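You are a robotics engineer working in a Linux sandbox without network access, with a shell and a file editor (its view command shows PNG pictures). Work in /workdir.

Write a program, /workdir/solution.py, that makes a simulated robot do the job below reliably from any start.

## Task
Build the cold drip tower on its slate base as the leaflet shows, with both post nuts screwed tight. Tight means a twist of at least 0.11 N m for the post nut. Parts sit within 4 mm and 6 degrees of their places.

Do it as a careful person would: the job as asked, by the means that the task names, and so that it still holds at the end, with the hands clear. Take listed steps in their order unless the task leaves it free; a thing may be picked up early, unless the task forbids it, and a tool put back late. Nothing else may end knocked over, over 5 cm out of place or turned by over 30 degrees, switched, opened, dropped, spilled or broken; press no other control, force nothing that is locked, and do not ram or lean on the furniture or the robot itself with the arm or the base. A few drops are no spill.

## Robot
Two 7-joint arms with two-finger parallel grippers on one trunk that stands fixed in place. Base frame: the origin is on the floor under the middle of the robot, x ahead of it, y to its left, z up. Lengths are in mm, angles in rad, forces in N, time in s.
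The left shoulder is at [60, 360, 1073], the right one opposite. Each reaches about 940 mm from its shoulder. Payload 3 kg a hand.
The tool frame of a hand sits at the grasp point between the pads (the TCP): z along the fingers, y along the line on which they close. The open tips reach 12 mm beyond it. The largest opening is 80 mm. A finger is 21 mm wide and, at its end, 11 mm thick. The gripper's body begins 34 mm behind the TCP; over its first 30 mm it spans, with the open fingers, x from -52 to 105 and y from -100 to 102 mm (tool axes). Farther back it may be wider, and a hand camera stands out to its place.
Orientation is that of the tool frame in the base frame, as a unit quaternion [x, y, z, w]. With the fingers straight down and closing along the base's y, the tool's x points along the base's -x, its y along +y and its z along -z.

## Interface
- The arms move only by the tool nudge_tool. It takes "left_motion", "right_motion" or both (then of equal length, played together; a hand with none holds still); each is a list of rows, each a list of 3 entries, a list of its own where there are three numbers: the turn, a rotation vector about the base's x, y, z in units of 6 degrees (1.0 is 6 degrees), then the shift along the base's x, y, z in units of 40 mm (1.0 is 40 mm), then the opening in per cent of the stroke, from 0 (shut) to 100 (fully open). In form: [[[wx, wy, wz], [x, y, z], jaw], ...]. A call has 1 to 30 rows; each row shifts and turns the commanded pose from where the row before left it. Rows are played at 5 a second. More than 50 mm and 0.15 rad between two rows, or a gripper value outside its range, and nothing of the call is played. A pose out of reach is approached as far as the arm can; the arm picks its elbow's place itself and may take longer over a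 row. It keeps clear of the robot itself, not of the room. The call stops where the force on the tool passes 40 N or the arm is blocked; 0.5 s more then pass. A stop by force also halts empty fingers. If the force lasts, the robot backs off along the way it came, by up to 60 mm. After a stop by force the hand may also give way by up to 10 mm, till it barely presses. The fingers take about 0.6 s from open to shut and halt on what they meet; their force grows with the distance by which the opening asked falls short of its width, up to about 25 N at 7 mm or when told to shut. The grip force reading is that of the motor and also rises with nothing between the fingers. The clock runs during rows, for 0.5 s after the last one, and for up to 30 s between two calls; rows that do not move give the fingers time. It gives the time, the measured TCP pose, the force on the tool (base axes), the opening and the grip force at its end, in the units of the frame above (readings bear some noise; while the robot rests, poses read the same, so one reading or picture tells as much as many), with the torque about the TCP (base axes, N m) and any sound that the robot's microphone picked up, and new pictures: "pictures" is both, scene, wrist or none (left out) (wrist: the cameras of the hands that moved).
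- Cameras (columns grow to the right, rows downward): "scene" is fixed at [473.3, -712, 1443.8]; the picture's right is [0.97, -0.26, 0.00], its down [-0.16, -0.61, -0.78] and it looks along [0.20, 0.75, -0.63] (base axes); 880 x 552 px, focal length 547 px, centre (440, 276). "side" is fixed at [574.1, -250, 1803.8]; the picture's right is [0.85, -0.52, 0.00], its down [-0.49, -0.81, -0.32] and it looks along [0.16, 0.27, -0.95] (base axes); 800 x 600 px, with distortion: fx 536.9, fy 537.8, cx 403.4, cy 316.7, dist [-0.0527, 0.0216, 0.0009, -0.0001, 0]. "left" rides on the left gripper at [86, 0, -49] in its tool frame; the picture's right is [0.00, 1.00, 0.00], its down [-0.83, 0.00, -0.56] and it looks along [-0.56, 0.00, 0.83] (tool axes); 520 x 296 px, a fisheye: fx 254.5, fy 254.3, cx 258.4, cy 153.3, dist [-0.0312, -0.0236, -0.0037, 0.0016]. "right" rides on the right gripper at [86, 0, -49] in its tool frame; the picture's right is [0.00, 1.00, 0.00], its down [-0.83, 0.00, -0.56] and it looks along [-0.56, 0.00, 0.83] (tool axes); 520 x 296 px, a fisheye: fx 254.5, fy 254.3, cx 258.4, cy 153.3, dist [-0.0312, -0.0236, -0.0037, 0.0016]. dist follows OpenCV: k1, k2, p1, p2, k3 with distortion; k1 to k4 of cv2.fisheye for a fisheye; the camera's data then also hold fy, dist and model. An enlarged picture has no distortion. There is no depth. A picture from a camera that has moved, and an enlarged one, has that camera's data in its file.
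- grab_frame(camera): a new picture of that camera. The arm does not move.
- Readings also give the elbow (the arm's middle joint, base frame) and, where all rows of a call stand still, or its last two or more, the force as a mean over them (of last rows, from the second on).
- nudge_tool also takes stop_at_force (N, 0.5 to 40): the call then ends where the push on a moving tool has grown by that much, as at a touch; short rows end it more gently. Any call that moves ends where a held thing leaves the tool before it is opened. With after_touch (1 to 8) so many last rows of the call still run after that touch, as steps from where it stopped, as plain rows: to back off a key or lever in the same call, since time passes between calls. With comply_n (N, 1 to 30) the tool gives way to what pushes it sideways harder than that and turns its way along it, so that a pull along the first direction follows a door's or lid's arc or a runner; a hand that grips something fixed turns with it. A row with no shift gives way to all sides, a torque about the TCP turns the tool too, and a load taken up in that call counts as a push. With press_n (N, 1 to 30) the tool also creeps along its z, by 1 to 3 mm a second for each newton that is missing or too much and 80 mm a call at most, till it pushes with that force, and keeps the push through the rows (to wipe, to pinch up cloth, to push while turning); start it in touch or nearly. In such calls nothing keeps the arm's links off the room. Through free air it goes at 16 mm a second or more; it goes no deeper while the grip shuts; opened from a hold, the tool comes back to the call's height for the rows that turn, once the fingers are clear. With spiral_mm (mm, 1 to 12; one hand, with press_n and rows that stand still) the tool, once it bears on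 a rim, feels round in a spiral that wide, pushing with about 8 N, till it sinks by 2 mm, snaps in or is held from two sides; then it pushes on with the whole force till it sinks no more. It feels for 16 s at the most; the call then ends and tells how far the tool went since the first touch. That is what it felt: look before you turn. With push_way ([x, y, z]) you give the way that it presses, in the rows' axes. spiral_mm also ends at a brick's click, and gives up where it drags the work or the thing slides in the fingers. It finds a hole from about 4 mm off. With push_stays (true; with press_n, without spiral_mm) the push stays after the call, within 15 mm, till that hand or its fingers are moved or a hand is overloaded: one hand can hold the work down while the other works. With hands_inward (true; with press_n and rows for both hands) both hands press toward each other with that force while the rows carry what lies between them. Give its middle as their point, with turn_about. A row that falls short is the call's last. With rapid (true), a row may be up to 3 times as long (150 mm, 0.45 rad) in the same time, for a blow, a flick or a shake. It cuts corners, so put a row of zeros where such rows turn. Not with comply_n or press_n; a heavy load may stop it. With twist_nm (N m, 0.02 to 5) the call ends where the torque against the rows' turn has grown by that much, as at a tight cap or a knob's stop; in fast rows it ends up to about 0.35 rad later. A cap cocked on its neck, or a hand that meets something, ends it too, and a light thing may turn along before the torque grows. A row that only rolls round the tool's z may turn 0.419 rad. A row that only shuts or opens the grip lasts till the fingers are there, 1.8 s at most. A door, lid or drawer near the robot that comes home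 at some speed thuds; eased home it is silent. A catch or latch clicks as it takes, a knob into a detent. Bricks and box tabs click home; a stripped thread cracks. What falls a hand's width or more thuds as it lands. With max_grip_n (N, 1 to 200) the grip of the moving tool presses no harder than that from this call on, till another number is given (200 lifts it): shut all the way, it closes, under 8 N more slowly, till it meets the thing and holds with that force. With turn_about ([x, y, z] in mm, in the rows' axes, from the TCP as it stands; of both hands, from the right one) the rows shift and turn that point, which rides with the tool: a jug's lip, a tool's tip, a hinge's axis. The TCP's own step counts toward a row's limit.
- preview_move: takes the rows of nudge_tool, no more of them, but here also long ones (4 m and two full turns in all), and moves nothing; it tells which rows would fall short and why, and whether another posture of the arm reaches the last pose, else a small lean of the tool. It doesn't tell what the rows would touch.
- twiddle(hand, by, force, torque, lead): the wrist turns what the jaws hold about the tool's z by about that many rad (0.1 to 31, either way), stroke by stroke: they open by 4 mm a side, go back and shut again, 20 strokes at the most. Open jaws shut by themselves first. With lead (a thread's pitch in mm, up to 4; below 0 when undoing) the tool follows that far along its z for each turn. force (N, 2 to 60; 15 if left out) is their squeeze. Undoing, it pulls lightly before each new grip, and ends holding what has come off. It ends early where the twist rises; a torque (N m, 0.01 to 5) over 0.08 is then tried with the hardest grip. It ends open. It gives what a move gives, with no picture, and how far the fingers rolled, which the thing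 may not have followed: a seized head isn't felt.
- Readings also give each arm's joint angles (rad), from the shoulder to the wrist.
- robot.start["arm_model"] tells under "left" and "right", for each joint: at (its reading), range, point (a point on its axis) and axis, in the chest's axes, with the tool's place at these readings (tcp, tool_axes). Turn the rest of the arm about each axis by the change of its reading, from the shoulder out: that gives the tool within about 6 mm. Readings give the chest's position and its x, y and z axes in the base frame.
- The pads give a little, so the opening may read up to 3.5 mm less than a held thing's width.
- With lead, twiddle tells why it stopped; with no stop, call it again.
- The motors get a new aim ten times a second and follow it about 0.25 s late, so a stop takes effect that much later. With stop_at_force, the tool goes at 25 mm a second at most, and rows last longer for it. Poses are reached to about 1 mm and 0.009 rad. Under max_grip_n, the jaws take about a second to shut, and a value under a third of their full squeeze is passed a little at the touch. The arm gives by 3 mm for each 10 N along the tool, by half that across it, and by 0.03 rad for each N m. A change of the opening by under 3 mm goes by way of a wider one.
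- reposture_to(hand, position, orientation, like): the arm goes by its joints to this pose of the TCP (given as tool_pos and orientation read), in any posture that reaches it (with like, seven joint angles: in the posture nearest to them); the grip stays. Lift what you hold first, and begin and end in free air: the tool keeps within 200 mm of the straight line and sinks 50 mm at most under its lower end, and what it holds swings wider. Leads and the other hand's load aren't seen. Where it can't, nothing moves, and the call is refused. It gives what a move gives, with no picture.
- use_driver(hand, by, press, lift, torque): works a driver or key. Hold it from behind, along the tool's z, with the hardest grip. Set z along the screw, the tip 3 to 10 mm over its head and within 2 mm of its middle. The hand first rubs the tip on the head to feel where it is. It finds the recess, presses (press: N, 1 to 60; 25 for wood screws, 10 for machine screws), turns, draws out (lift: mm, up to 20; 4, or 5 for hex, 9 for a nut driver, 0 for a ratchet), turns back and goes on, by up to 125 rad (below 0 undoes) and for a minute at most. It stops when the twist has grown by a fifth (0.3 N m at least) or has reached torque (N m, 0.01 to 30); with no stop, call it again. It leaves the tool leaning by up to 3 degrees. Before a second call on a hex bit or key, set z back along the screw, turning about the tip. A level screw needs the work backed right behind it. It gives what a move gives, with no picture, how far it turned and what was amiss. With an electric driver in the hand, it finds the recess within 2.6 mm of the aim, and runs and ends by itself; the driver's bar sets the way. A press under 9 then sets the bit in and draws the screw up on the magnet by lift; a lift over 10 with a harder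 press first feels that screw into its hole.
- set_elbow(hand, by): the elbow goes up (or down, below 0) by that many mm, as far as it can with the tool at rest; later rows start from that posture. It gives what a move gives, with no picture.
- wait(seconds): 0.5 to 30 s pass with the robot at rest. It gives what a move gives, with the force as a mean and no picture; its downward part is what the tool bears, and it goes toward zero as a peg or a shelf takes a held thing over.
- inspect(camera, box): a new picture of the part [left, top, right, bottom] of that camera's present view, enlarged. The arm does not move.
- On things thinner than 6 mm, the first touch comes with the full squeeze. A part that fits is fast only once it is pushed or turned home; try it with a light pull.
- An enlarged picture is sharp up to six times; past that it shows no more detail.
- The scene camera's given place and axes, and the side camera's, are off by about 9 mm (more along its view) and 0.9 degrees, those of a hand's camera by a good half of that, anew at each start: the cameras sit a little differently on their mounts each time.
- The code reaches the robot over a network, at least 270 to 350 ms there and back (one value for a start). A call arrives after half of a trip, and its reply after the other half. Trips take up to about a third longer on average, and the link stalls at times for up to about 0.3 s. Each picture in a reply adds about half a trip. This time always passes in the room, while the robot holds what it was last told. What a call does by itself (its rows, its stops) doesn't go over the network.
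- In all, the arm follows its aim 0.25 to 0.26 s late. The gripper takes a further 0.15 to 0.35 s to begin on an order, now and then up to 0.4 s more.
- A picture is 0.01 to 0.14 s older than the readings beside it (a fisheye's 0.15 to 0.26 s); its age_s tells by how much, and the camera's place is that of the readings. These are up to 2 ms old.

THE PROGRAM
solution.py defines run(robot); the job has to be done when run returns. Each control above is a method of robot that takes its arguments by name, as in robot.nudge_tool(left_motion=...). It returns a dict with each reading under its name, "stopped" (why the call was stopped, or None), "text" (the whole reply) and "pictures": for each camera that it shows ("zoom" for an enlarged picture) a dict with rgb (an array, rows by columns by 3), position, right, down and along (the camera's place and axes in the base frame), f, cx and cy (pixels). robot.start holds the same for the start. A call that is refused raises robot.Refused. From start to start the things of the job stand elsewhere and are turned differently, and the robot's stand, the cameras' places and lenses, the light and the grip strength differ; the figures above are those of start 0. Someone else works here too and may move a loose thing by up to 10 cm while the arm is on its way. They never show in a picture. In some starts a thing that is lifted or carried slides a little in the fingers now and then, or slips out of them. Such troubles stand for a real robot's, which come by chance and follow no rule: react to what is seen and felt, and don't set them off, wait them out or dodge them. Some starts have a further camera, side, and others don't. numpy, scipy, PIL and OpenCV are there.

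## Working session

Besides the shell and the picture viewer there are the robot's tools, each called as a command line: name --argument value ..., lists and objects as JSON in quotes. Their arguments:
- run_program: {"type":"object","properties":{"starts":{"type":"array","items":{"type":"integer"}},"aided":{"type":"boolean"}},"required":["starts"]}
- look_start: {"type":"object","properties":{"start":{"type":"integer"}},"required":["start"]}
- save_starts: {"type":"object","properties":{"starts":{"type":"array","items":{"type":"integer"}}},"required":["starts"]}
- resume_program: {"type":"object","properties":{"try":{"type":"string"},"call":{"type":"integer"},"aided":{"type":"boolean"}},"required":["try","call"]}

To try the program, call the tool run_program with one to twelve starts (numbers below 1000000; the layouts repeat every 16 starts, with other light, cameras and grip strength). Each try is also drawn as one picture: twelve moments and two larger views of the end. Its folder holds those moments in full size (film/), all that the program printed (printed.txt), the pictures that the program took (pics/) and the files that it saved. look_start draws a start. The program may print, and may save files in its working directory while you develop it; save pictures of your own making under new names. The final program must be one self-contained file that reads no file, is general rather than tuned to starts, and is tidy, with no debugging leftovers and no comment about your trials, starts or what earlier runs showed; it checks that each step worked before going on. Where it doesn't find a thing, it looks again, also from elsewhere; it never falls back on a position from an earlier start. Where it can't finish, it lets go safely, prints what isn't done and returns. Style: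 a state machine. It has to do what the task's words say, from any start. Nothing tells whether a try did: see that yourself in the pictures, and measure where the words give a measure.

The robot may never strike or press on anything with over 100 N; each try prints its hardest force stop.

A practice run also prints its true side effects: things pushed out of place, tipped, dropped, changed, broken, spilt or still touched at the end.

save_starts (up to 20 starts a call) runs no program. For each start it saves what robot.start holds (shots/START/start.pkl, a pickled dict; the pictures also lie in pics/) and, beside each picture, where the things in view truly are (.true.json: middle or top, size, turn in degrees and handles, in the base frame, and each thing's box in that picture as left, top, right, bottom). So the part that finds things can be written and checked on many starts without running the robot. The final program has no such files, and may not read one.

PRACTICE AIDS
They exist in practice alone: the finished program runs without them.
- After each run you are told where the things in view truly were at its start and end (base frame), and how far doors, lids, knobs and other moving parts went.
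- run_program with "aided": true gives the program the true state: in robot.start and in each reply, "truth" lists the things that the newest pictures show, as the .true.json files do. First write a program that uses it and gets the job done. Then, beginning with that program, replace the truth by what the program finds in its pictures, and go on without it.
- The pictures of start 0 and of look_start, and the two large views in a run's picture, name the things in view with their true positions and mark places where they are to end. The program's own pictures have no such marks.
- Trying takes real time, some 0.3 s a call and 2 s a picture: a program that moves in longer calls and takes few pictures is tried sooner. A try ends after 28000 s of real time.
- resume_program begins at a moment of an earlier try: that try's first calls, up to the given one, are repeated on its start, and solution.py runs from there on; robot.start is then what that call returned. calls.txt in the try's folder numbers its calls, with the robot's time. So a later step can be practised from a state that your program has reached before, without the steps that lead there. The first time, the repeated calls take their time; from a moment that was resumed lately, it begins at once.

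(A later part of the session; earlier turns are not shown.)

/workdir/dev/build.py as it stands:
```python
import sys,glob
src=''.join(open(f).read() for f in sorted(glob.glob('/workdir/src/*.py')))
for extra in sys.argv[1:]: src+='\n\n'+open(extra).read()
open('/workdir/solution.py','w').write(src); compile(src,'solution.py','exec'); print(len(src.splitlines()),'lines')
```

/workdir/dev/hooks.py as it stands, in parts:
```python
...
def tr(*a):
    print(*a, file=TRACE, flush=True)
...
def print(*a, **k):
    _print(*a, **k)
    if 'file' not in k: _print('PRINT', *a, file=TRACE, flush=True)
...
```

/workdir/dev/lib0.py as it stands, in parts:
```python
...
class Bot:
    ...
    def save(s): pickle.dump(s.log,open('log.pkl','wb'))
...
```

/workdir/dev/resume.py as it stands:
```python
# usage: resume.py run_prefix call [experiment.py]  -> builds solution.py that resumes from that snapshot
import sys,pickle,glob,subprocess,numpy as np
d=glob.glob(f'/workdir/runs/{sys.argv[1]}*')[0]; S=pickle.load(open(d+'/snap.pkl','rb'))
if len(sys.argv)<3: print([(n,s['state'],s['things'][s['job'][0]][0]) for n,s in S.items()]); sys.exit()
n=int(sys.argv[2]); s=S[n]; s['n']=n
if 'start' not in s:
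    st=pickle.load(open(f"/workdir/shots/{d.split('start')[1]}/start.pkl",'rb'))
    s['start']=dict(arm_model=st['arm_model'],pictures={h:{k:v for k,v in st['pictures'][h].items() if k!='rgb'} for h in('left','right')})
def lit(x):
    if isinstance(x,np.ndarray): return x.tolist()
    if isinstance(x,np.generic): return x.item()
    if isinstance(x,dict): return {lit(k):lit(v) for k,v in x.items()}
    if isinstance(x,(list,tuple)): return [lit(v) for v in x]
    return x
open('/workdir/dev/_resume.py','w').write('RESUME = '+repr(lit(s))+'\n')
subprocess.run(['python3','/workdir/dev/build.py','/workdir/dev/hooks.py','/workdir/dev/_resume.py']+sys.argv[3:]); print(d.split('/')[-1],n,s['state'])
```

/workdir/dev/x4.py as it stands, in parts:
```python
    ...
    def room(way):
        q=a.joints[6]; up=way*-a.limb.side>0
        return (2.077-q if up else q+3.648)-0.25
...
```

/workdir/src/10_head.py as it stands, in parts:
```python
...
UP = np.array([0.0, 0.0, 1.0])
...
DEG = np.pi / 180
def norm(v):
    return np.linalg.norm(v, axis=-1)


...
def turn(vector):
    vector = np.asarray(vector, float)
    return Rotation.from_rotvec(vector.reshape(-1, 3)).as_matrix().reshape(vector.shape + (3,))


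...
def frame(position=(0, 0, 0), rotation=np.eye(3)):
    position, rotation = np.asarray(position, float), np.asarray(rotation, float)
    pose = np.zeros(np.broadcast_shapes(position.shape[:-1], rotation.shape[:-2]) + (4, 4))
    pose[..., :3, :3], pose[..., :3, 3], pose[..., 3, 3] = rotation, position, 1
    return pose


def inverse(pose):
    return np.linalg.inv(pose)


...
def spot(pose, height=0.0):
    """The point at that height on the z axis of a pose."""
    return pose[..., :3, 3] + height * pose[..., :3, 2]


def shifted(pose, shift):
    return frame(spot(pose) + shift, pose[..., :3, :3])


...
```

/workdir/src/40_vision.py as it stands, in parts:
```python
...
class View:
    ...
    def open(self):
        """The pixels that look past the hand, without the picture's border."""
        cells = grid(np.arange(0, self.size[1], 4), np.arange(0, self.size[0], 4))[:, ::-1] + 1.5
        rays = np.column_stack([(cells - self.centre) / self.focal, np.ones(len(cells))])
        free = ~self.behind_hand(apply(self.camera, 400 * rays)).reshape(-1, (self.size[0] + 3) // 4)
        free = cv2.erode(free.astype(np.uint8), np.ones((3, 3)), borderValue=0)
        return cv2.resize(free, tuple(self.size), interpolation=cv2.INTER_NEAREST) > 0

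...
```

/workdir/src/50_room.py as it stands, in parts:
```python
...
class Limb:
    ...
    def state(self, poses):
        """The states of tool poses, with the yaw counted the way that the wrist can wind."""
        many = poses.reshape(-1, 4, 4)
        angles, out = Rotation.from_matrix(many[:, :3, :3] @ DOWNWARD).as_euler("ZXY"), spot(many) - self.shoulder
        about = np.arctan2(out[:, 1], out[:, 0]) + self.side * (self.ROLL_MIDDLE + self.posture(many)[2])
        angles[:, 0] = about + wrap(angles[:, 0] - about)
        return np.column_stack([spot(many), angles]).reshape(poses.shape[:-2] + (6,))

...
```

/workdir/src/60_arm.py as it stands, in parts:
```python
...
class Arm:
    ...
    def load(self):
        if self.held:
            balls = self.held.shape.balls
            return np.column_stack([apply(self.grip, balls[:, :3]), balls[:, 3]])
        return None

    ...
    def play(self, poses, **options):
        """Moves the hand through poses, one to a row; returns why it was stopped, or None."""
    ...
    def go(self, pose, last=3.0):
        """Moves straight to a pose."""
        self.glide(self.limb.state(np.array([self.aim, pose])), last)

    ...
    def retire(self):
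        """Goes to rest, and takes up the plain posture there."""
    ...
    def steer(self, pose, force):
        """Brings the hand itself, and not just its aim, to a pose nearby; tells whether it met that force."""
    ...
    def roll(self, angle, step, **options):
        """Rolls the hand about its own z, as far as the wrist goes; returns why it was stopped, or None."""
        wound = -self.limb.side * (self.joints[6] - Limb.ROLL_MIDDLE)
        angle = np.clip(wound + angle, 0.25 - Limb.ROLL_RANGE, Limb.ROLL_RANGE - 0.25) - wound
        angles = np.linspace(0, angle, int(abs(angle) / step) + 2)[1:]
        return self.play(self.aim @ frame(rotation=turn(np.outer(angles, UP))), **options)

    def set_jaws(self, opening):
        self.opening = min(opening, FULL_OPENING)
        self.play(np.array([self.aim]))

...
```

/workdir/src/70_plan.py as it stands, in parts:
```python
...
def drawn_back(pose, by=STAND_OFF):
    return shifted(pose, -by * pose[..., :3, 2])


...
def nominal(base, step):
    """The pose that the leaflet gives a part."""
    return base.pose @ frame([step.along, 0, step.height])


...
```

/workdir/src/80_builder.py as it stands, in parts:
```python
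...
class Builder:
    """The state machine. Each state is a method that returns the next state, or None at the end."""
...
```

```bash
cd /workdir; sed -n '/^RAW/,$p' runs/020*/trace.txt | sed -e "s/nudge_tool {'stop_at_force': [0-9.]*} //; s/nudge_tool {} //; s/ Q \[.*//; s/'//g" | cut -c1-200 | head -190
```

```text
RAW {name: dark post, centre: [665.0, 34.0, 837.0], size: [22.0, 22.0, 166.0], yaw: -106.0, tilt: 0, foot_top_z: [754.0, 920.0]}
>> start z 1068.4 [(post, 664, 34, 977, -92, 0), (helf, 665, -39, 1029, -90, 0), (sket, 664, -42, 942, 134, 0), (ader, 664, -43, 970, -128, 0), ( nut, 664, 35, 1062, 164, 0)]
    #349 p=[663.8, 34.3, 1063.6] F=[0.5, 0.4, -0.1] M=[0.0, -0.01, -0.04] gap=25.1 
>> fine0 2 z 1063.6 [(post, 664, 34, 977, -92, 0), (helf, 665, -39, 1029, -90, 0), (sket, 664, -42, 942, 134, 0), (ader, 664, -43, 970, -128, 0), ( nut, 664, 35, 1057, 164, 0)]
    #351 p=[663.9, 34.6, 1062.6] F=[-0.4, -0.1, -0.3] M=[-0.03, -0.01, 0.0] gap=25.1 
>> fine0 3 z 1062.6 [(post, 664, 34, 977, -92, 0), (helf, 665, -39, 1029, -90, 0), (sket, 664, -42, 942, 134, 0), (ader, 664, -42, 970, -128, 0), ( nut, 664, 35, 1055, 164, 0)]
    #353 p=[663.8, 34.5, 1061.5] F=[-0.8, 0.0, 0.4] M=[0.02, 0.04, -0.02] gap=25.1 
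>> fine0 3.5 z 1061.5 [(post, 664, 34, 977, -92, 0), (helf, 665, -39, 1029, -90, 0), (sket, 664, -42, 942, 134, 0), (ader, 664, -42, 970, -128, 0), ( nut, 664, 35, 1054, 164, 0)]
    #355 p=[663.8, 34.5, 1061.5] F=[0.0, 0.8, -0.1] M=[0.02, 0.01, -0.02] gap=25.1 
>> fine0 4 z 1061.5 [(post, 664, 34, 977, -92, 0), (helf, 665, -39, 1029, -90, 0), (sket, 664, -42, 942, 134, 0), (ader, 664, -42, 970, -128, 0), ( nut, 664, 35, 1054, 164, 0)]
    #357 p=[663.9, 34.5, 1060.3] F=[0.7, -0.2, -1.0] M=[0.01, 0.03, 0.0] gap=25.1 
>> fine0 4.5 z 1060.3 [(post, 664, 34, 977, -92, 0), (helf, 665, -39, 1029, -90, 0), (sket, 664, -42, 942, 134, 0), (ader, 664, -42, 970, -128, 0), ( nut, 664, 35, 1053, 164, 0)]
    #359 p=[663.9, 34.5, 1060.3] F=[0.5, -0.6, -0.2] M=[-0.04, 0.0, -0.02] gap=25.1 
>> fine0 5 z 1060.3 [(post, 664, 34, 977, -92, 0), (helf, 665, -39, 1029, -90, 0), (sket, 664, -42, 942, 134, 0), (ader, 664, -42, 970, -128, 0), ( nut, 664, 35, 1053, 164, 0)]
    #361 p=[664.0, 34.5, 1058.5] F=[1.2, 0.5, -0.3] M=[0.03, 0.01, 0.01] gap=25.1 
>> fine0 5.5 z 1058.5 [(post, 664, 35, 977, -92, 0), (helf, 665, -39, 1029, -90, 0), (sket, 664, -42, 942, 134, 0), (ader, 664, -42, 970, -128, 0), ( nut, 664, 35, 1052, 164, 0)]
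    #363 p=[664.1, 34.5, 1058.8] F=[0.1, 0.4, -1.2] M=[0.0, -0.04, 0.0] gap=25.1 
>> fine0 6 z 1058.8 [(post, 664, 35, 978, -92, 0), (helf, 665, -39, 1029, -90, 0), (sket, 664, -42, 942, 134, 0), (ader, 664, -42, 970, -128, 0), ( nut, 664, 35, 1052, 164, 0)]
    #365 p=[664.1, 34.5, 1058.8] F=[-0.2, 0.0, -0.5] M=[-0.05, 0.0, 0.02] gap=25.1 
>> fine0 6.5 z 1058.8 [(post, 664, 35, 978, -92, 0), (helf, 665, -39, 1029, -90, 0), (sket, 664, -42, 942, 134, 0), (ader, 664, -42, 970, -128, 0), ( nut, 664, 35, 1052, 164, 0)]
    #367 p=[664.2, 34.5, 1058.5] F=[0.1, 0.5, -0.1] M=[-0.03, -0.01, 0.0] gap=25.1 
>> fine0 7 z 1058.5 [(post, 664, 35, 977, -92, 0), (helf, 665, -39, 1029, -90, 0), (sket, 664, -42, 942, 134, 0), (ader, 664, -42, 970, -128, 0), ( nut, 664, 35, 1052, 164, 0)]
    #369 p=[664.2, 34.5, 1058.2] F=[-0.4, -0.3, -0.8] M=[0.03, 0.03, 0.04] gap=25.1 
>> fine0 7.5 z 1058.2 [(post, 664, 35, 977, -92, 0), (helf, 665, -39, 1029, -90, 0), (sket, 664, -42, 942, 134, 0), (ader, 664, -42, 970, -128, 0), ( nut, 664, 35, 1051, 164, 0)]
    #371 p=[664.3, 34.5, 1058.1] F=[0.3, 0.4, 2.7] M=[0.01, 0.03, 0.01] gap=25.1 
>> fine0 8 z 1058.1 [(post, 664, 35, 977, -92, 0), (helf, 665, -39, 1029, -90, 0), (sket, 664, -42, 942, 134, 0), (ader, 664, -42, 970, -128, 0), ( nut, 664, 35, 1051, 164, 0)]
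    #373 p=[664.1, 34.4, 1060.1] F=[-0.3, 0.4, -0.8] M=[-0.02, -0.03, 0.0] gap=25.1 
>> up4 z 1060.1 [(post, 664, 35, 979, -92, 0), (helf, 665, -39, 1030, -90, 1), (sket, 664, -42, 942, 134, 0), (ader, 664, -42, 970, -128, 0), ( nut, 664, 35, 1053, 164, 0)]
    #375 p=[664.3, 34.6, 1067.1] F=[0.4, -0.7, -1.4] M=[-0.02, -0.01, 0.0] gap=25.1 
>> out z 1067.1 [(post, 664, 35, 986, -92, 0), (helf, 665, -39, 1034, -90, 3), (sket, 664, -42, 942, 134, 0), (ader, 664, -42, 970, -128, 0), ( nut, 664, 35, 1060, 164, 0)]
    #378 p=[664.3, 34.5, 1062.4] F=[1.5, 0.4, -0.1] M=[0.0, -0.06, -0.01] gap=25.1 
>> fine1 2 z 1062.4 [(post, 664, 34, 981, -143, 0), (helf, 664, -40, 1031, -90, 2), (sket, 664, -42, 942, 134, 0), (ader, 664, -43, 970, -128, 0), ( nut, 664, 35, 1056, 112, 0)]
    #380 p=[664.3, 34.5, 1062.6] F=[-0.1, 0.1, -1.0] M=[0.04, 0.0, -0.01] gap=25.1 
>> fine1 3 z 1062.6 [(post, 664, 34, 981, -143, 0), (helf, 664, -40, 1031, -90, 2), (sket, 664, -42, 942, 134, 0), (ader, 664, -43, 970, -128, 0), ( nut, 664, 35, 1056, 112, 0)]
    #382 p=[664.3, 34.6, 1060.9] F=[-0.3, 0.7, -1.5] M=[0.01, 0.01, 0.03] gap=25.1 
>> fine1 3.5 z 1060.9 [(post, 664, 34, 980, -143, 0), (helf, 664, -40, 1030, -90, 1), (sket, 664, -42, 942, 134, 0), (ader, 664, -43, 970, -128, 0), ( nut, 665, 35, 1054, 112, 0)]
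    #384 p=[664.4, 34.6, 1061.1] F=[-0.2, 0.9, -0.5] M=[0.01, -0.03, 0.04] gap=25.1 
>> fine1 4 z 1061.1 [(post, 665, 34, 980, -143, 0), (helf, 664, -40, 1031, -90, 1), (sket, 664, -42, 942, 134, 0), (ader, 664, -43, 970, -128, 0), ( nut, 665, 35, 1054, 112, 0)]
    #386 p=[664.4, 34.6, 1061.1] F=[0.0, 1.5, -0.8] M=[0.01, -0.04, 0.01] gap=25.1 
>> fine1 4.5 z 1061.1 [(post, 665, 34, 980, -143, 0), (helf, 664, -40, 1031, -90, 1), (sket, 664, -42, 942, 134, 0), (ader, 664, -43, 970, -128, 0), ( nut, 665, 35, 1054, 112, 0)]
    #388 p=[664.8, 34.4, 1059.7] F=[-0.2, 0.9, -0.8] M=[0.0, 0.02, 0.01] gap=25.1 
>> fine1 5 z 1059.7 [(post, 665, 34, 978, -143, 0), (helf, 664, -40, 1030, -90, 1), (sket, 664, -42, 942, 134, 0), (ader, 664, -43, 970, -128, 0), ( nut, 665, 35, 1053, 112, 0)]
    #390 p=[664.8, 34.4, 1059.8] F=[0.5, -0.8, -0.7] M=[0.0, 0.0, 0.0] gap=25.1 
>> fine1 5.5 z 1059.8 [(post, 665, 34, 978, -143, 0), (helf, 664, -40, 1030, -90, 1), (sket, 664, -42, 942, 134, 0), (ader, 664, -43, 970, -128, 0), ( nut, 665, 35, 1053, 112, 0)]
    #392 p=[664.6, 34.4, 1058.4] F=[0.6, 0.1, -1.0] M=[0.04, 0.01, 0.0] gap=25.1 
>> fine1 6 z 1058.4 [(post, 664, 34, 977, -143, 0), (helf, 664, -40, 1029, -90, 0), (sket, 664, -42, 942, 134, 0), (ader, 664, -43, 970, -128, 0), ( nut, 665, 35, 1052, 112, 0)]
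    #394 p=[664.5, 34.4, 1059.2] F=[-0.9, 0.6, -0.8] M=[-0.02, 0.02, -0.02] gap=25.1 
>> fine1 6.5 z 1059.2 [(post, 665, 34, 978, -143, 0), (helf, 664, -40, 1029, -90, 0), (sket, 664, -42, 942, 134, 0), (ader, 664, -43, 970, -128, 0), ( nut, 665, 35, 1052, 112, 0)]
    #396 p=[664.5, 34.4, 1058.9] F=[0.3, -0.9, -0.6] M=[-0.01, -0.01, 0.0] gap=25.1 
>> fine1 7 z 1058.9 [(post, 665, 34, 977, -143, 0), (helf, 664, -40, 1029, -90, 0), (sket, 664, -42, 942, 134, 0), (ader, 664, -43, 970, -128, 0), ( nut, 665, 35, 1052, 112, 0)]
    #398 p=[664.6, 34.3, 1058.4] F=[-1.0, 0.4, 1.2] M=[0.0, 0.02, 0.0] gap=25.1 
>> fine1 7.5 z 1058.4 [(post, 665, 34, 977, -143, 0), (helf, 664, -40, 1029, -90, 0), (sket, 664, -42, 942, 134, 0), (ader, 664, -42, 970, -128, 0), ( nut, 665, 35, 1051, 112, 0)]
    #400 p=[664.5, 34.4, 1058.3] F=[0.2, -1.1, 3.1] M=[0.01, 0.04, 0.0] gap=25.1 
>> fine1 8 z 1058.3 [(post, 665, 34, 977, -143, 0), (helf, 664, -40, 1029, -90, 0), (sket, 664, -42, 942, 134, 0), (ader, 664, -42, 970, -128, 0), ( nut, 665, 35, 1051, 112, 0)]
    #402 p=[664.2, 34.5, 1060.2] F=[0.2, 0.4, -0.3] M=[0.04, 0.01, -0.01] gap=25.1 
>> up4 z 1060.2 [(post, 664, 34, 979, -143, 0), (helf, 664, -40, 1030, -89, 1), (sket, 664, -42, 942, 134, 0), (ader, 664, -42, 970, -128, 0), ( nut, 664, 35, 1053, 112, 0)]
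    #404 p=[664.3, 34.5, 1066.6] F=[0.1, -0.6, -0.4] M=[0.0, -0.01, 0.01] gap=25.1 
>> out z 1066.6 [(post, 664, 34, 985, -143, 0), (helf, 664, -40, 1034, -90, 3), (sket, 664, -42, 942, 134, 0), (ader, 664, -42, 970, -128, 0), ( nut, 664, 35, 1060, 112, 0)]
    #407 p=[663.9, 34.8, 1062.3] F=[0.8, 0.4, 0.0] M=[0.0, -0.04, -0.02] gap=25.1 
>> drop0 z 1062.4 [(post, 664, 34, 977, 165, 0), (helf, 664, -40, 1029, -89, 0), (sket, 664, -42, 942, 134, 0), (ader, 664, -42, 970, -128, 0), ( nut, 664, 34, 1051, 60, 0)]
    #410 p=[663.8, 34.6, 1057.9] F=[-0.3, 0.7, -0.3] M=[0.04, -0.01, -0.01] gap=40.2 
>> shut z 1057.9 [(post, 664, 34, 977, 165, 0), (helf, 664, -40, 1029, -89, 0), (sket, 664, -42, 942, 134, 0), (ader, 664, -43, 970, -128, 0), ( nut, 664, 35, 1051, 60, 0)]
    #413 p=[664.3, 34.8, 1066.8] F=[0.4, -0.6, 0.1] M=[0.0, 0.04, 0.0] gap=25.0 
>> out z 1066.8 [(post, 665, 34, 986, 165, 0), (helf, 664, -40, 1034, -90, 4), (sket, 664, -42, 942, 134, 0), (ader, 664, -42, 970, -128, 0), ( nut, 664, 35, 1061, 60, 0)]
    #416 p=[664.6, 34.7, 1062.0] F=[-0.1, -0.3, -0.6] M=[0.03, -0.01, 0.01] gap=25.0 
>> drop1 z 1061.6 [(post, 665, 34, 977, -155, 0), (helf, 665, -40, 1029, -90, 0), (sket, 664, -42, 942, 134, 0), (ader, 664, -42, 970, -128, 0), ( nut, 665, 34, 1051, 101, 0)]
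    #419 p=[664.6, 34.7, 1058.7] F=[-0.4, 0.5, 0.2] M=[0.01, 0.01, 0.03] gap=40.0 
>> shut z 1058.7 [(post, 665, 34, 977, -155, 0), (helf, 665, -40, 1029, -90, 0), (sket, 664, -42, 942, 134, 0), (ader, 664, -42, 970, -128, 0), ( nut, 664, 34, 1051, 101, 0)]
    #422 p=[664.7, 34.4, 1066.4] F=[0.5, 0.3, -1.5] M=[-0.06, 0.0, 0.01] gap=25.1 
>> out z 1066.4 [(post, 665, 34, 985, -155, 0), (helf, 665, -40, 1033, -90, 3), (sket, 664, -42, 942, 134, 0), (ader, 664, -42, 970, -128, 0), ( nut, 665, 34, 1059, 101, 0)]
    #425 p=[664.6, 34.7, 1062.1] F=[-0.1, -0.4, -1.0] M=[0.0, -0.03, -0.01] gap=25.1 
>> drop2 z 1062.2 [(post, 664, 34, 977, -115, 0), (helf, 665, -40, 1029, -90, 0), (sket, 664, -42, 942, 134, 0), (ader, 664, -42, 970, -128, 0), ( nut, 664, 35, 1051, 140, 0)]
    #428 p=[663.6, 34.6, 1058.2] F=[-0.1, -0.6, 1.1] M=[-0.01, -0.04, 0.03] gap=40.2 
>> shut z 1058.3 [(post, 664, 34, 977, -115, 0), (helf, 665, -40, 1029, -90, 0), (sket, 664, -42, 942, 134, 0), (ader, 664, -42, 970, -128, 0), ( nut, 664, 35, 1051, 140, 0)]
    #431 p=[664.0, 34.6, 1067.0] F=[0.3, -0.2, -1.6] M=[-0.02, -0.02, 0.01] gap=25.4 
>> out z 1067.0 [(post, 664, 34, 986, -115, 0), (helf, 665, -40, 1034, -90, 3), (sket, 664, -42, 942, 134, 0), (ader, 664, -42, 970, -128, 0), ( nut, 664, 34, 1060, 140, 0)]
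    #434 p=[664.1, 34.6, 1062.4] F=[0.7, 0.0, -0.9] M=[0.0, -0.05, -0.03] gap=25.4 
>> drop3 z 1062.3 [(post, 664, 35, 977, -75, 0), (helf, 665, -40, 1029, -90, 0), (sket, 664, -42, 942, 134, 0), (ader, 664, -42, 970, -128, 0), ( nut, 664, 35, 1051, -179, 0)]
    #437 p=[663.8, 34.9, 1058.0] F=[-0.5, 0.2, -0.8] M=[0.0, 0.0, -0.03] gap=40.3 
>> shut z 1058.0 [(post, 664, 34, 977, -75, 0), (helf, 665, -40, 1029, -90, 0), (sket, 664, -42, 942, 134, 0), (ader, 664, -42, 970, -128, 0), ( nut, 664, 35, 1051, -179, 0)]
    #440 p=[664.2, 34.5, 1067.3] F=[-0.6, 0.7, -2.1] M=[0.02, 0.01, -0.02] gap=25.1 
>> out z 1067.3 [(post, 664, 34, 986, -75, 0), (helf, 665, -40, 1034, -90, 4), (sket, 664, -42, 942, 134, 0), (ader, 664, -42, 970, -128, 0), ( nut, 664, 34, 1061, -179, 0)]
    #443 p=[664.3, 34.6, 1062.1] F=[0.4, 0.5, -0.2] M=[0.02, 0.01, 0.01] gap=25.0 
>> drop4 z 1061.8 [(post, 665, 31, 982, -35, 2), (helf, 666, -44, 1032, -90, 2), (sket, 664, -42, 942, 134, 0), (ader, 664, -43, 970, -128, 0), ( nut, 666, 29, 1056, -139, 2)]
    #446 p=[664.2, 34.8, 1058.4] F=[0.1, 0.0, 0.8] M=[0.01, 0.02, -0.01] gap=39.8 
>> shut z 1058.3 [(post, 665, 34, 977, -35, 0), (helf, 665, -40, 1029, -90, 0), (sket, 664, -42, 942, 134, 0), (ader, 664, -43, 970, -128, 0), ( nut, 664, 35, 1051, -139, 0)]
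    #449 p=[664.0, 34.6, 1067.3] F=[1.4, -0.1, 0.1] M=[-0.03, -0.01, -0.01] gap=25.4 
>> out z 1067.3 [(post, 664, 34, 986, -35, 0), (helf, 665, -40, 1034, -90, 3), (sket, 664, -42, 942, 134, 0), (ader, 664, -42, 970, -128, 0), ( nut, 664, 35, 1060, -139, 0)]
    #452 p=[663.9, 34.6, 1058.3] F=[0.2, -0.5, -1.2] M=[0.03, -0.03, -0.03] gap=25.4 
>> cont0 z 1058.3 [(post, 664, 34, 977, 5, 0), (helf, 665, -40, 1029, -90, 0), (sket, 664, -42, 942, 134, 0), (ader, 664, -42, 970, -128, 0), ( nut, 664, 35, 1052, -100, 0)]
>> open z 1058.5 [(post, 664, 34, 977, 5, 0), (helf, 665, -40, 1029, -90, 0), (sket, 664, -42, 942, 134, 0), (ader, 664, -42, 970, -128, 0), ( nut, 664, 34, 1051, -100, 0)]
    #457 p=[663.9, 34.8, 1066.6] F=[0.2, 0.2, -0.8] M=[0.04, -0.02, -0.01] gap=25.1 
>> out z 1066.6 [(post, 664, 34, 985, 5, 0), (helf, 665, -40, 1034, -90, 3), (sket, 664, -42, 942, 134, 0), (ader, 664, -42, 970, -128, 0), ( nut, 664, 35, 1060, -100, 0)]
    #460 p=[664.6, 34.2, 1058.5] F=[0.0, -0.2, -0.5] M=[0.0, 0.02, -0.03] gap=25.1 stopped in row 6 (left hand): FORCE
>> cont1 z 1058.5 [(post, 664, 34, 977, -23, 0), (helf, 664, -40, 1029, -89, 0), (sket, 664, -42, 942, 134, 0), (ader, 664, -43, 970, -128, 0), ( nut, 664, 34, 1051, -128, 0)]
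>> open z 1058.5 [(post, 665, 34, 977, -23, 0), (helf, 664, -40, 1029, -89, 0), (sket, 664, -42, 942, 134, 0), (ader, 664, -42, 970, -128, 0), ( nut, 665, 34, 1051, -128, 0)]
    #465 p=[663.9, 34.6, 1066.7] F=[-0.3, -0.2, -0.3] M=[-0.01, 0.01, 0.02] gap=25.2 
>> out z 1066.7 [(post, 664, 35, 985, -23, 0), (helf, 664, -40, 1034, -89, 3), (sket, 664, -42, 942, 134, 0), (ader, 664, -42, 970, -128, 0), ( nut, 664, 35, 1060, -128, 0)]
    #468 p=[664.6, 34.4, 1058.6] F=[0.1, -0.8, -0.9] M=[0.01, 0.0, 0.0] gap=25.2 stopped in row 6 (left hand): FORCE
>> cont2 z 1058.6 [(post, 665, 34, 977, -52, 0), (helf, 664, -40, 1029, -89, 0), (sket, 664, -42, 942, 134, 0), (ader, 664, -43, 970, -128, 0), ( nut, 665, 34, 1051, -156, 0)]
>> open z 1058.6 [(post, 665, 34, 977, -52, 0), (helf, 664, -40, 1029, -89, 0), (sket, 664, -42, 942, 134, 0), (ader, 664, -42, 970, -128, 0), ( nut, 665, 34, 1051, -156, 0)]
    #473 p=[663.9, 34.4, 1066.6] F=[0.3, -0.1, -1.0] M=[-0.01, 0.0, -0.01] gap=25.1 
>> out z 1066.6 [(post, 664, 34, 985, -52, 0), (helf, 664, -40, 1034, -89, 3), (sket, 664, -42, 942, 134, 0), (ader, 664, -42, 970, -128, 0), ( nut, 664, 34, 1059, -156, 0)]
    #476 p=[663.8, 34.5, 1058.9] F=[0.5, 0.6, -0.7] M=[0.02, -0.01, 0.02] gap=25.1 
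>> cont3 z 1058.9 [(post, 664, 34, 977, -80, 0), (helf, 664, -40, 1029, -89, 0), (sket, 664, -42, 942, 134, 0), (ader, 664, -43, 970, -128, 0), ( nut, 664, 35, 1051, 175, 0)]
>> open z 1058.8 [(post, 664, 34, 977, -80, 0), (helf, 664, -40, 1029, -89, 0), (sket, 664, -42, 942, 134, 0), (ader, 664, -43, 970, -128, 0), ( nut, 664, 34, 1051, 175, 0)]
    #481 p=[663.8, 34.6, 1066.8] F=[0.5, 0.2, -0.9] M=[-0.02, 0.02, -0.04] gap=25.4 
>> out z 1066.8 [(post, 664, 34, 985, -80, 0), (helf, 664, -40, 1034, -89, 3), (sket, 664, -42, 942, 134, 0), (ader, 664, -42, 970, -128, 0), ( nut, 664, 34, 1060, 175, 0)]
    #484 p=[664.2, 34.9, 1058.5] F=[0.1, 0.1, -0.8] M=[0.03, 0.03, -0.02] gap=25.4 
>> cont4 z 1058.5 [(post, 664, 34, 977, -109, 0), (helf, 664, -40, 1029, -89, 0), (sket, 664, -42, 942, 134, 0), (ader, 664, -43, 970, -128, 0), ( nut, 664, 34, 1052, 146, 1)]
>> open z 1057.7 [(post, 664, 34, 977, -109, 0), (helf, 664, -41, 1029, -89, 0), (sket, 664, -42, 942, 134, 0), (ader, 664, -42, 970, -128, 0), ( nut, 664, 34, 1051, 146, 0)]
    #489 p=[664.5, 34.9, 1067.3] F=[0.2, -0.4, -0.2] M=[0.02, -0.01, -0.03] gap=24.8 
>> out z 1067.3 [(post, 665, 34, 987, -109, 0), (helf, 665, -40, 1035, -90, 4), (sket, 664, -42, 942, 134, 0), (ader, 664, -42, 970, -128, 0), ( nut, 665, 34, 1061, 146, 0)]
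    #492 p=[663.7, 34.4, 1058.5] F=[0.5, 0.0, -0.5] M=[0.05, 0.02, 0.01] gap=24.8 
>> cont5 z 1058.5 [(post, 664, 33, 978, -137, 0), (helf, 664, -41, 1029, -89, 0), (sket, 664, -42, 942, 135, 0), (ader, 664, -43, 970, -128, 0), ( nut, 664, 33, 1052, 118, 0)]
>> open z 1058.2 [(post, 661, 34, 978, -137, 3), (helf, 662, -40, 1030, -88, 2), (sket, 664, -42, 942, 135, 0), (ader, 664, -43, 970, -128, 0), ( nut, 657, 34, 1053, 118, 3)]
    #497 p=[664.2, 35.0, 1067.4] F=[0.0, -0.6, -1.0] M=[-0.01, -0.01, -0.01] gap=25.1 
>> out z 1067.4 [(post, 664, 34, 987, -137, 0), (helf, 664, -40, 1035, -90, 4), (sket, 664, -42, 942, 135, 0), (ader, 664, -42, 970, -128, 0), ( nut, 664, 34, 1061, 118, 0)]
    #500 p=[664.3, 34.7, 1058.2] F=[1.0, -0.4, -0.8] M=[-0.01, -0.01, 0.01] gap=25.1 
>> cont6 z 1058.2 [(post, 664, 34, 978, -166, 0), (helf, 664, -41, 1029, -89, 0), (sket, 664, -42, 942, 135, 0), (ader, 664, -43, 970, -128, 0), ( nut, 664, 34, 1052, 90, 0)]
>> open z 1057.9 [(post, 661, 36, 978, -166, 3), (helf, 661, -38, 1030, -88, 2), (sket, 664, -42, 942, 135, 0), (ader, 664, -42, 970, -128, 0), ( nut, 658, 37, 1052, 89, 3)]
    #505 p=[664.4, 34.7, 1067.6] F=[0.5, 0.5, -0.9] M=[0.0, 0.04, -0.01] gap=25.0 
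>> out z 1067.6 [(post, 664, 34, 987, -166, 0), (helf, 664, -41, 1035, -89, 4), (sket, 664, -42, 942, 135, 0), (ader, 664, -43, 970, -128, 0), ( nut, 664, 34, 1061, 89, 0)]
    #508 p=[664.2, 34.6, 1058.3] F=[0.2, 0.2, -0.9] M=[-0.01, 0.01, -0.01] gap=24.8 
>> cont7 z 1058.3 [(post, 664, 34, 978, 165, 0), (helf, 663, -41, 1029, -89, 0), (sket, 664, -42, 942, 135, 0), (ader, 664, -43, 970, -128, 0), ( nut, 663, 34, 1052, 61, 0)]
>> open z 1057.9 [(post, 662, 37, 978, 166, 3), (helf, 661, -36, 1030, -89, 1), (sket, 664, -42, 942, 135, 0), (ader, 664, -42, 970, -128, 0), ( nut, 660, 40, 1053, 61, 3)]
    #513 p=[664.1, 34.3, 1067.8] F=[0.3, -0.9, -0.3] M=[-0.01, 0.02, -0.01] gap=24.9 
>> out z 1067.8 [(post, 664, 34, 987, 166, 0), (helf, 664, -40, 1035, -89, 4), (sket, 664, -42, 942, 135, 0), (ader, 664, -43, 970, -128, 0), ( nut, 663, 34, 1062, 61, 0)]
PRINT not done: nut, nut, tank, lid, needle
END 515 1206.1 14.235423666
```

```bash
cd /workdir && ls runs/020_start9/pics | tail -60 | tr '\n' ' '; grep -nE "#(44[1-5]|48[4-9]|49[0-9]|50[0-9]|51[0-3]) " runs/020_start9/trace.txt | cut -c1-50 | head -3; sed -n '525,556p' runs/020_start9/calls.txt | tr '\n' ';'
```

```text
523_left.json 523_left.png 526_left.json 526_left.png 528_left.json 528_left.png 532_left.json 532_left.png 535_left.json 535_left.png 537_left.json 537_left.png 541_left.json 541_left.png 543_left.json 543_left.png 546_left.json 546_left.png 549_left.json 549_left.png 551_left.json 551_left.png 554_left.json 554_left.png 557_left.json 557_left.png 559_left.json 559_left.png 562_left.json 562_left.png 565_left.json 565_left.png 567_left.json 567_left.png 570_left.json 570_left.png 573_left.json 573_left.png 575_left.json 575_left.png 578_left.json 578_left.png 581_left.json 581_left.png 583_left.json 583_left.png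 587_left.json 587_left.png 590_left.json 590_left.png 592_left.json 592_left.png 595_left.json 595_left.png 598_left.json 598_left.png 600_left.json 600_left.png 603_left.json 603_left.png 138:    #443 nudge_tool {'stop_at_force': 8} p=[66
164:    #484 nudge_tool {'stop_at_force': 3.5} p=[
167:    #489 nudge_tool {'stop_at_force': 15} p=[6
525 1167.3 s grab_frame;526 1168.9 s nudge_tool;527 1171.2 s nudge_tool;528 1171.5 s grab_frame;529 1173.7 s nudge_tool;530 1176.0 s nudge_tool;531 1176.4 s grab_frame;532 1178.0 s nudge_tool;533 1178.3 s grab_frame;534 1179.9 s nudge_tool;535 1182.2 s nudge_tool;536 1182.5 s grab_frame;537 1184.6 s nudge_tool;538 1186.9 s nudge_tool;539 1187.2 s grab_frame;540 1188.8 s nudge_tool;541 1189.2 s grab_frame;542 1190.7 s nudge_tool;543 1193.0 s nudge_tool;544 1193.3 s grab_frame;545 1195.3 s nudge_tool;546 1197.4 s nudge_tool;547 1197.7 s grab_frame;548 1199.3 s nudge_tool;549 1199.7 s grab_frame;550 1201.3 s nudge_tool;551 1203.5 s nudge_tool;552 1203.9 s grab_frame;553 1206.1 s nudge_tool;
```

```bash
cd /workdir && python3 -c "
from PIL import Image, ImageDraw
N=[565,567,573,575,581,583,590,592,598,600,532,535]
W=Image.new('RGB',(4*400,3*330))
for k,n in enumerate(N):
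    i=Image.open(f'runs/020_start9/pics/{n}_left.png').crop((180,170,340,296)).resize((400,315),Image.LANCZOS)
    ImageDraw.Draw(i).text((3,3),str(n),fill=(255,0,255))
    W.paste(i,(400*(k%4),330*(k//4)))
W.save('dev/m.png')
"
```

```text
(no output)
```

View /workdir/dev/m.png

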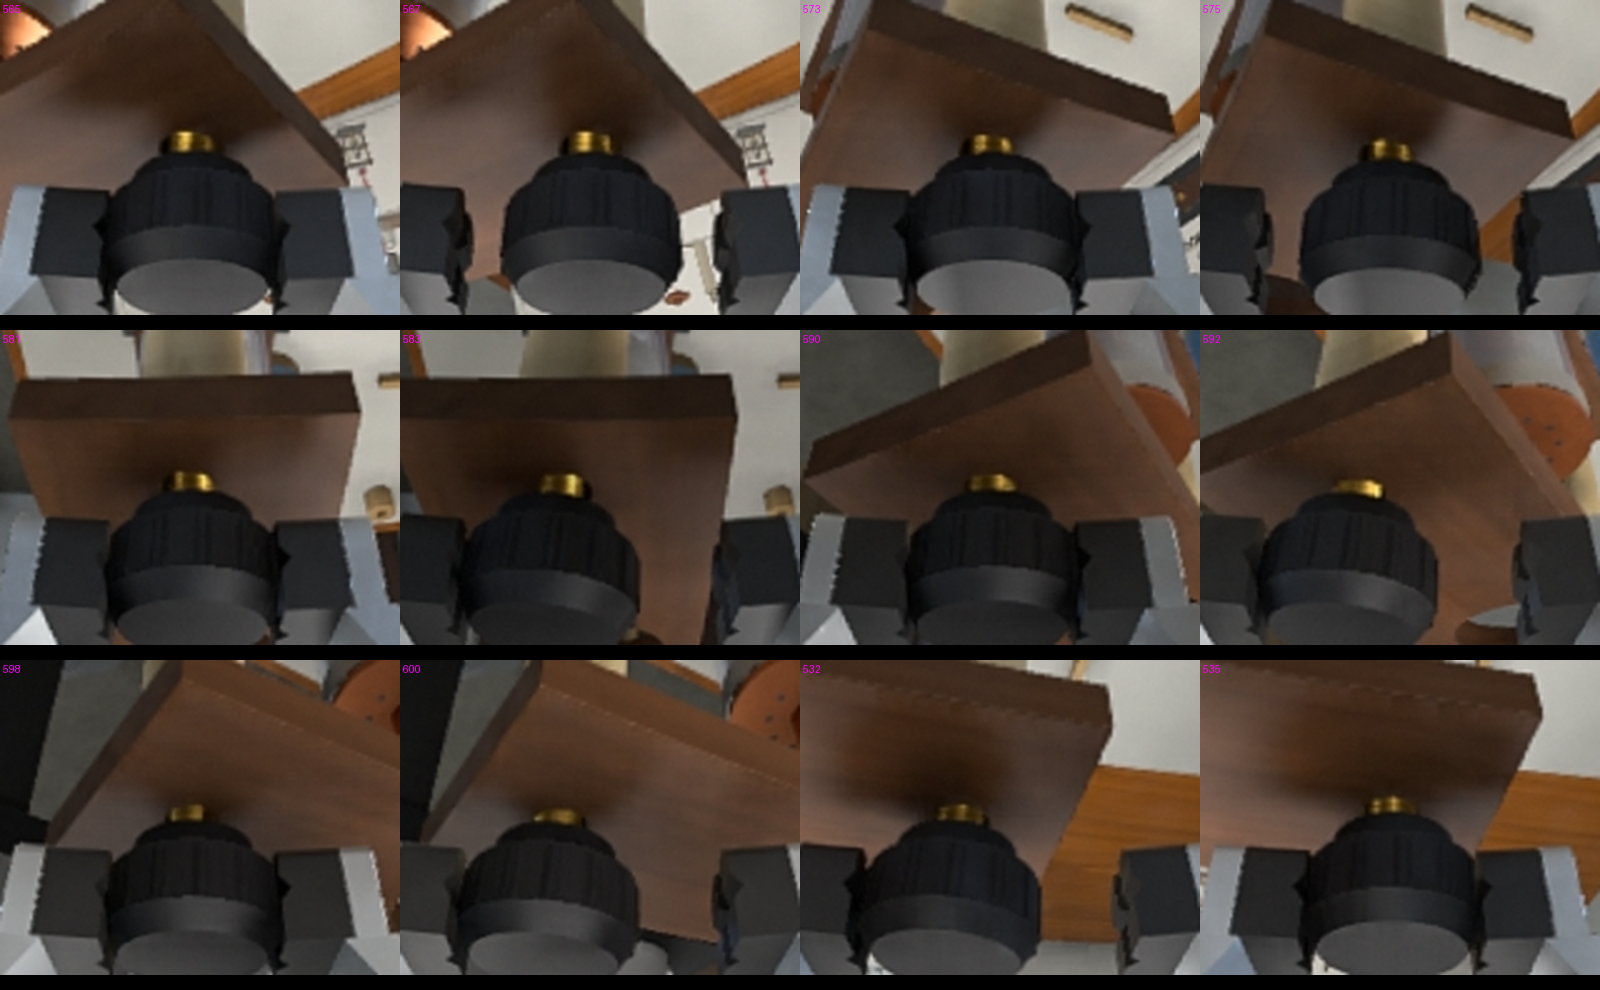

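```bash
cd /workdir && sed -n 1,66p runs/018_start9/trace.txt | sed -e "s/nudge_tool //; s/ Q \[.*//; s/'//g" | cut -c1-150 | grep -vE "^    v[0-9]+ (pale|shelf)" | tail -45; python3 - <<'E'
import pickle
L=pickle.load(open('runs/018_start9/log.pkl','rb'))
for k,e in enumerate(L): print(k,e['tag'],[ (t['centre'],t['tilt']) for t in (e['truth'] or []) if 'spreader' in t['name']])
E
```

```text
approach shelf #311 t=917.7 cpu=4 left cost=12 step=10 from=[824.7  85.8 763.5] tilt=-22
grasp shelf #315 t=933.2 cpu=5
    #316 {stop_at_force: 6} p=[825.6, 109.7, 780.2] F=[0.5, -1.0, 1.7] M=[-0.01, -0.02, 0.0] gap=75.9 
    #319 {stop_at_force: 6} p=[825.1, 106.7, 773.2] F=[0.1, 0.0, 0.3] M=[-0.01, 0.0, -0.04] gap=75.9 
lift shelf #322 t=941.0 cpu=6
    #323 {stop_at_force: 15} p=[825.8, 106.4, 808.3] F=[-0.6, -0.8, -0.8] M=[0.01, 0.02, -0.02] gap=55.1 
carry shelf #324 t=944.8 cpu=6
align shelf #325 t=954.8 cpu=9
    v4 base share=0.98 credit=0.94 d=[-0.  -0.1  0. ] at=[664.5 -39.6 748.5] lean=[0. 0.]
    #327 {stop_at_force: 6} p=[664.0, -18.1, 1075.5] F=[0.3, 0.3, -1.0] M=[0.02, 0.0, -0.04] gap=55.1 
    v5 base share=0.99 credit=0.95 d=[0.8 0.  0. ] at=[665.3 -39.5 748.5] lean=[0. 0.]
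    #329 {stop_at_force: 6} p=[664.9, -17.7, 1067.4] F=[0.5, -0.3, -0.8] M=[0.03, 0.02, 0.02] gap=55.1 
insert shelf #329 t=961.0 cpu=10 short=28.03 tool=[-90.1  -0.1 -21.7]
    #330 {stop_at_force: 5} p=[665.2, -18.2, 1039.3] F=[-0.4, 0.8, -0.1] M=[-0.03, 0.01, 0.02] gap=55.1 stopped in row 22 (left hand): FORCE
release shelf #330 t=966.4 cpu=10 short=0.03 tool=[-90.   -0.1 -21.9]
verify shelf #332 t=970.2 cpu=10
choose shelf #333 t=970.2 cpu=10
approach nut #333 t=970.2 cpu=13 left cost=13 step=11 from=[814.7 244.  758.5] tilt=0
    v7 nut share=0.49 credit=0.46 d=[0.3 0.  0.5] at=[815.1 244.  749. ] lean=[0.  0.1]
grasp nut #336 t=983.3 cpu=14
    #337 {stop_at_force: 6} p=[815.5, 243.7, 771.3] F=[0.6, 0.2, 0.7] M=[-0.01, 0.06, 0.0] gap=46.2 
    v8 nut share=0.56 credit=0.47 d=[0.6 1.8 1. ] at=[815.7 245.8 750. ] lean=[0.2 0.2]
    #340 {stop_at_force: 6} p=[815.9, 245.4, 765.9] F=[0.3, -0.5, 0.0] M=[0.01, -0.02, -0.02] gap=46.2 
    v9 nut share=0.66 credit=0.40 d=[0.5 1.2 0.5] at=[816.4 247.  750.6] lean=[ 0.2 -0.1]
    v9 nut share=0.58 credit=0.36 d=[ 0.3  0.  -0. ] at=[816.2 245.8 750.1] lean=[0.3 0.3]
lift nut #342 t=990.9 cpu=15
    #343 {stop_at_force: 15} p=[815.7, 245.4, 800.1] F=[0.3, 0.3, -0.2] M=[-0.02, 0.02, 0.03] gap=25.0 
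    v10 nut share=0.68 credit=0.59 d=[-0.6 -2.4 -1. ] at=[815.4 243.6 783.6] lean=[0.7 1.1]
    v10 nut share=0.53 credit=0.46 d=[-0.4 -1.4 -0. ] at=[815.6 244.6 784.6] lean=[1.  2.1]
carry nut #344 t=994.2 cpu=15
align nut #346 t=1003.4 cpu=16
    v11 nut share=0.73 credit=0.67 d=[-0.  -0.8 -0.9] at=[ 664.8   33.9 1072.5] lean=[-0.3 -1.8]
    v11 nut share=0.61 credit=0.56 d=[ 0.   0.1 -0. ] at=[ 664.9   34.7 1073.4] lean=[-0.1 -1. ]
    v11 base share=0.00 credit=0.00 d=[-1.  2.  0.] at=[664.3 -37.5 748.5] lean=[0. 0.]
    #348 {stop_at_force: 6} p=[665.1, 35.2, 1076.9] F=[0.7, 0.7, -0.4] M=[0.0, 0.01, 0.03] gap=25.0 
    v12 nut share=0.75 credit=0.65 d=[-0.1 -1.  -1. ] at=[ 665.1   34.  1060.2] lean=[-0.5 -0.8]
    v12 nut share=0.58 credit=0.50 d=[-0.   0.1  0. ] at=[ 665.2   35.  1061.1] lean=[-0.4 -0.1]
    v12 base share=0.74 credit=0.60 d=[-1.  1.  0.] at=[664.4 -38.5 748.5] lean=[0. 0.]
    #350 {stop_at_force: 6} p=[664.4, 35.1, 1068.2] F=[-0.1, 0.2, 0.5] M=[-0.01, 0.02, 0.0] gap=25.0 
insert nut #350 t=1009.7 cpu=17 short=18.02 tool=[-93.8  -0.1   1.5]
    #351 {stop_at_force: 5} p=[664.3, 35.0, 1057.6] F=[0.4, 0.3, 0.1] M=[-0.03, -0.01, 0.04] gap=25.1 heard: thud | stopped in row 10 (left hand): FOR
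NUTEXP 351 left
>> start t 1012.5 z 1057.6 sw 11 [(pale p, [664.0, 33.0, 977.0], -91.0, 0), (post n, [664.0, 33.0, 1051.0], 115.0, 0)]
    #354 {stop_at_force: 20} p=[664.4, 35.0, 1057.5] F=[-0.9, 0.3, 0.0] M=[0.01, 0.01, -0.01] gap=36.3 
    #355 {stop_at_force: 20} p=[664.8, 35.5, 1053.5] F=[0.0, -0.6, 0.3] M=[0.01, -0.02, 0.01] gap=36.3 
0 approach shelf [([664.0, -43.0, 970.0], 0)]
1 grasp shelf [([664.0, -43.0, 970.0], 0)]
2 grasp shelf [([664.0, -43.0, 970.0], 0)]
3 lift shelf [([664.0, -43.0, 970.0], 0)]
4 align shelf [([664.0, -43.0, 970.0], 0)]
5 align shelf [([664.0, -43.0, 970.0], 0)]
6 verify shelf [([664.0, -43.0, 970.0], 0)]
7 approach nut [([664.0, -43.0, 970.0], 0)]
8 grasp nut [([664.0, -43.0, 970.0], 0)]
9 grasp nut [([664.0, -43.0, 970.0], 0)]
10 lift nut [([664.0, -43.0, 970.0], 0)]
11 align nut [([664.0, -43.0, 970.0], 0)]
12 align nut [([664.0, -43.0, 970.0], 0)]
13 exp [([251.0, 118.0, 13.0], 148)]
```

```bash
cd /workdir
cat > dev/x7.py <<'E'
def EXPERIMENT(b):
    for a in b.arms:
        a.aim=a.tool; a.lag[:]=0; a.opening=80; a.set_jaws(80)
    for s,t in b.seated.items(): t.pose=nominal(b.room.base,s)
    a=b.arms[0]; a.go(shifted(a.aim,50*UP)); b.arms[1].go(b.arms[1].rest); a.retire()
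    return b.choose
_ins=Builder.insert
def seen():
    T=[t for t in TAG['truth'] if t['name']=='post nut' and t['centre'][2]>1000][0]
    S=[t for t in TAG['truth'] if t['name']=='copper spreader']
    return np.array(T['centre']),T['yaw'],T['tilt'],[(s['centre'],s['yaw']) for s in S]
def nutexp(b):
    j=b.job; a=j.arm
    seatpose=j.target@inverse(a.grip); home=spot(j.target)
    def to(z,step=1.5,f=8):
        d=z-a.lag[2]-spot(a.aim)[2]; n=int(abs(d)/step)+1
        a.play(shifted(a.aim,np.outer(np.arange(1,n+1)/n,d*UP)),stop_at_force=f)
    def jaws(o,**k):
        a.opening=o; a.play(np.array([a.aim]),**k)
    def off(): return norm(seen()[0][:2]-home[:2])
    a.held=None
    jaws(0,max_grip_n=10); g=a.gap
    to(spot(seatpose)[2]+2); jaws(40,pictures='wrist'); tr('>> drop',g,seen())
    nstuck=0
    for k in range(48):
        force=(200,200,12)[k%3]; h=(16,16,16,12,12,12,19,19,19)[k%9]
        a.steer(frame([*home[:2],1041+h],a.aim[:3,:3]@turn([0,0,(0 if k<3 else 3.5*DEG)])),force=15)
        jaws(0,max_grip_n=force); g=a.gap
        jaws(40,pictures='wrist'); s=seen(); o=off()
        tr(f'>> k={k} F={force} h={h} gap={g} rel={(s[1]-a.limb.state(a.tool)[3]/DEG)%360:.0f} off={o:.1f} tilt={s[2]}')
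        if o>3.5:
            order=['down','roll','wide']; order=order[nstuck%3:]+order[:nstuck%3]; nstuck+=1
            for r in order:
                if r=='down': a.play(shifted(a.aim,np.outer([1/3,2/3,1],-3*UP)),stop_at_force=10,pictures='wrist')
                if r=='roll': a.roll(0.25,0.05,pictures='wrist')
                if r=='wide': jaws(52,pictures='wrist')
                tr('>>     ',r,'off=%.1f'%off(),seen()[2])
                if off()<3: break
            else:
                jaws(0,max_grip_n=5); jaws(40,pictures='wrist'); tr('>>      light off=%.1f'%off())
            if seen()[2]>7: return None
    tr('>>',seen())
    jaws(47,max_grip_n=200)
    j.thing.pose=j.target; a.go(drawn_back(a.aim))
    DONE.append(1)
    return b.verify
DONE=[]
def insert(self):
    if self.job.thing.kind=='nut' and not DONE: return nutexp(self)
    return _ins(self)
Builder.insert=insert
E
python3 dev/resume.py 015_start9 304 dev/x7.py
```

```text
1947 lines
015_start9 304 approach
```

resume_program --try "015_start9" --call 342 --aided true

```text
start 9: the program ran to its end; ended at 1715 s after 401 calls; force stops 0; side effects: none; picture: runs/021_start9/film.png
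truly, at the start (base frame, mm): dark post middle [825.0, 285.0, 831.0], turned -90.0 degrees; pale post middle [745.0, 285.0, 819.0], turned -90.0 degrees; tower shelf middle [825.0, 85.0, 763.0], turned -90.0 degrees; dark post middle [825.0, -365.0, 831.0], turned -90.0 degrees; pale post middle [745.0, -365.0, 819.0], turned -90.0 degrees; tower shelf middle [825.0, -165.0, 763.0], turned -90.0 degrees; amber carafe middle [572.0, 315.0, 787.0], turned -13.0 degrees; carafe funnel middle [683.0, 289.0, 756.0], turned 12.0 degrees; brew glass middle [710.0, 125.0, 783.0], turned -90.0 degrees; coffee basket middle [559.0, -8.0, 772.0], turned 111.0 degrees; copper spreader middle [661.0, -403.0, 759.0], turned -64.0 degrees; blue water tank middle [710.0, -205.0, 793.0], turned -90.0 degrees; tank lid middle [565.0, -360.0, 757.0], turned -131.0 degrees; drip needle middle [605.0, -281.0, 799.0], turned -90.0 degrees; post nut middle [815.0, 243.0, 758.0], turned 107.0 degrees; post nut middle [857.0, -285.0, 758.0], turned -90.0 degrees
truly, at the end (base frame, mm): dark post middle [667.0, 35.0, 837.0], turned -104.0 degrees; pale post middle [667.0, 35.0, 977.0], turned -130.0 degrees; tower shelf middle [665.0, -39.0, 1029.0], turned -91.0 degrees; dark post middle [665.0, -113.0, 837.0], turned -56.0 degrees; pale post middle [665.0, -113.0, 977.0], turned -119.0 degrees; tower shelf middle [666.0, -39.0, 901.0], turned -91.0 degrees; amber carafe middle [666.0, -39.0, 817.0], turned -13.0 degrees; carafe funnel middle [667.0, -40.0, 857.0], turned 116.0 degrees; brew glass middle [666.0, -40.0, 921.0], turned -45.0 degrees; coffee basket middle [666.0, -40.0, 942.0], turned -145.0 degrees; copper spreader middle [778.0, -127.0, 760.0], turned 96.0 degrees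; blue water tank middle [665.0, -39.0, 1059.0], turned -106.0 degrees; tank lid middle [665.0, -39.0, 1106.0], turned 173.0 degrees; drip needle middle [665.0, -39.0, 1080.0], turned -122.0 degrees; post nut middle [667.0, 35.0, 1044.0], turned 106.0 degrees; post nut middle [665.0, -113.0, 1044.0], turned -129.0 degrees
verify: the needle is not seen in its place
the tower is built
```

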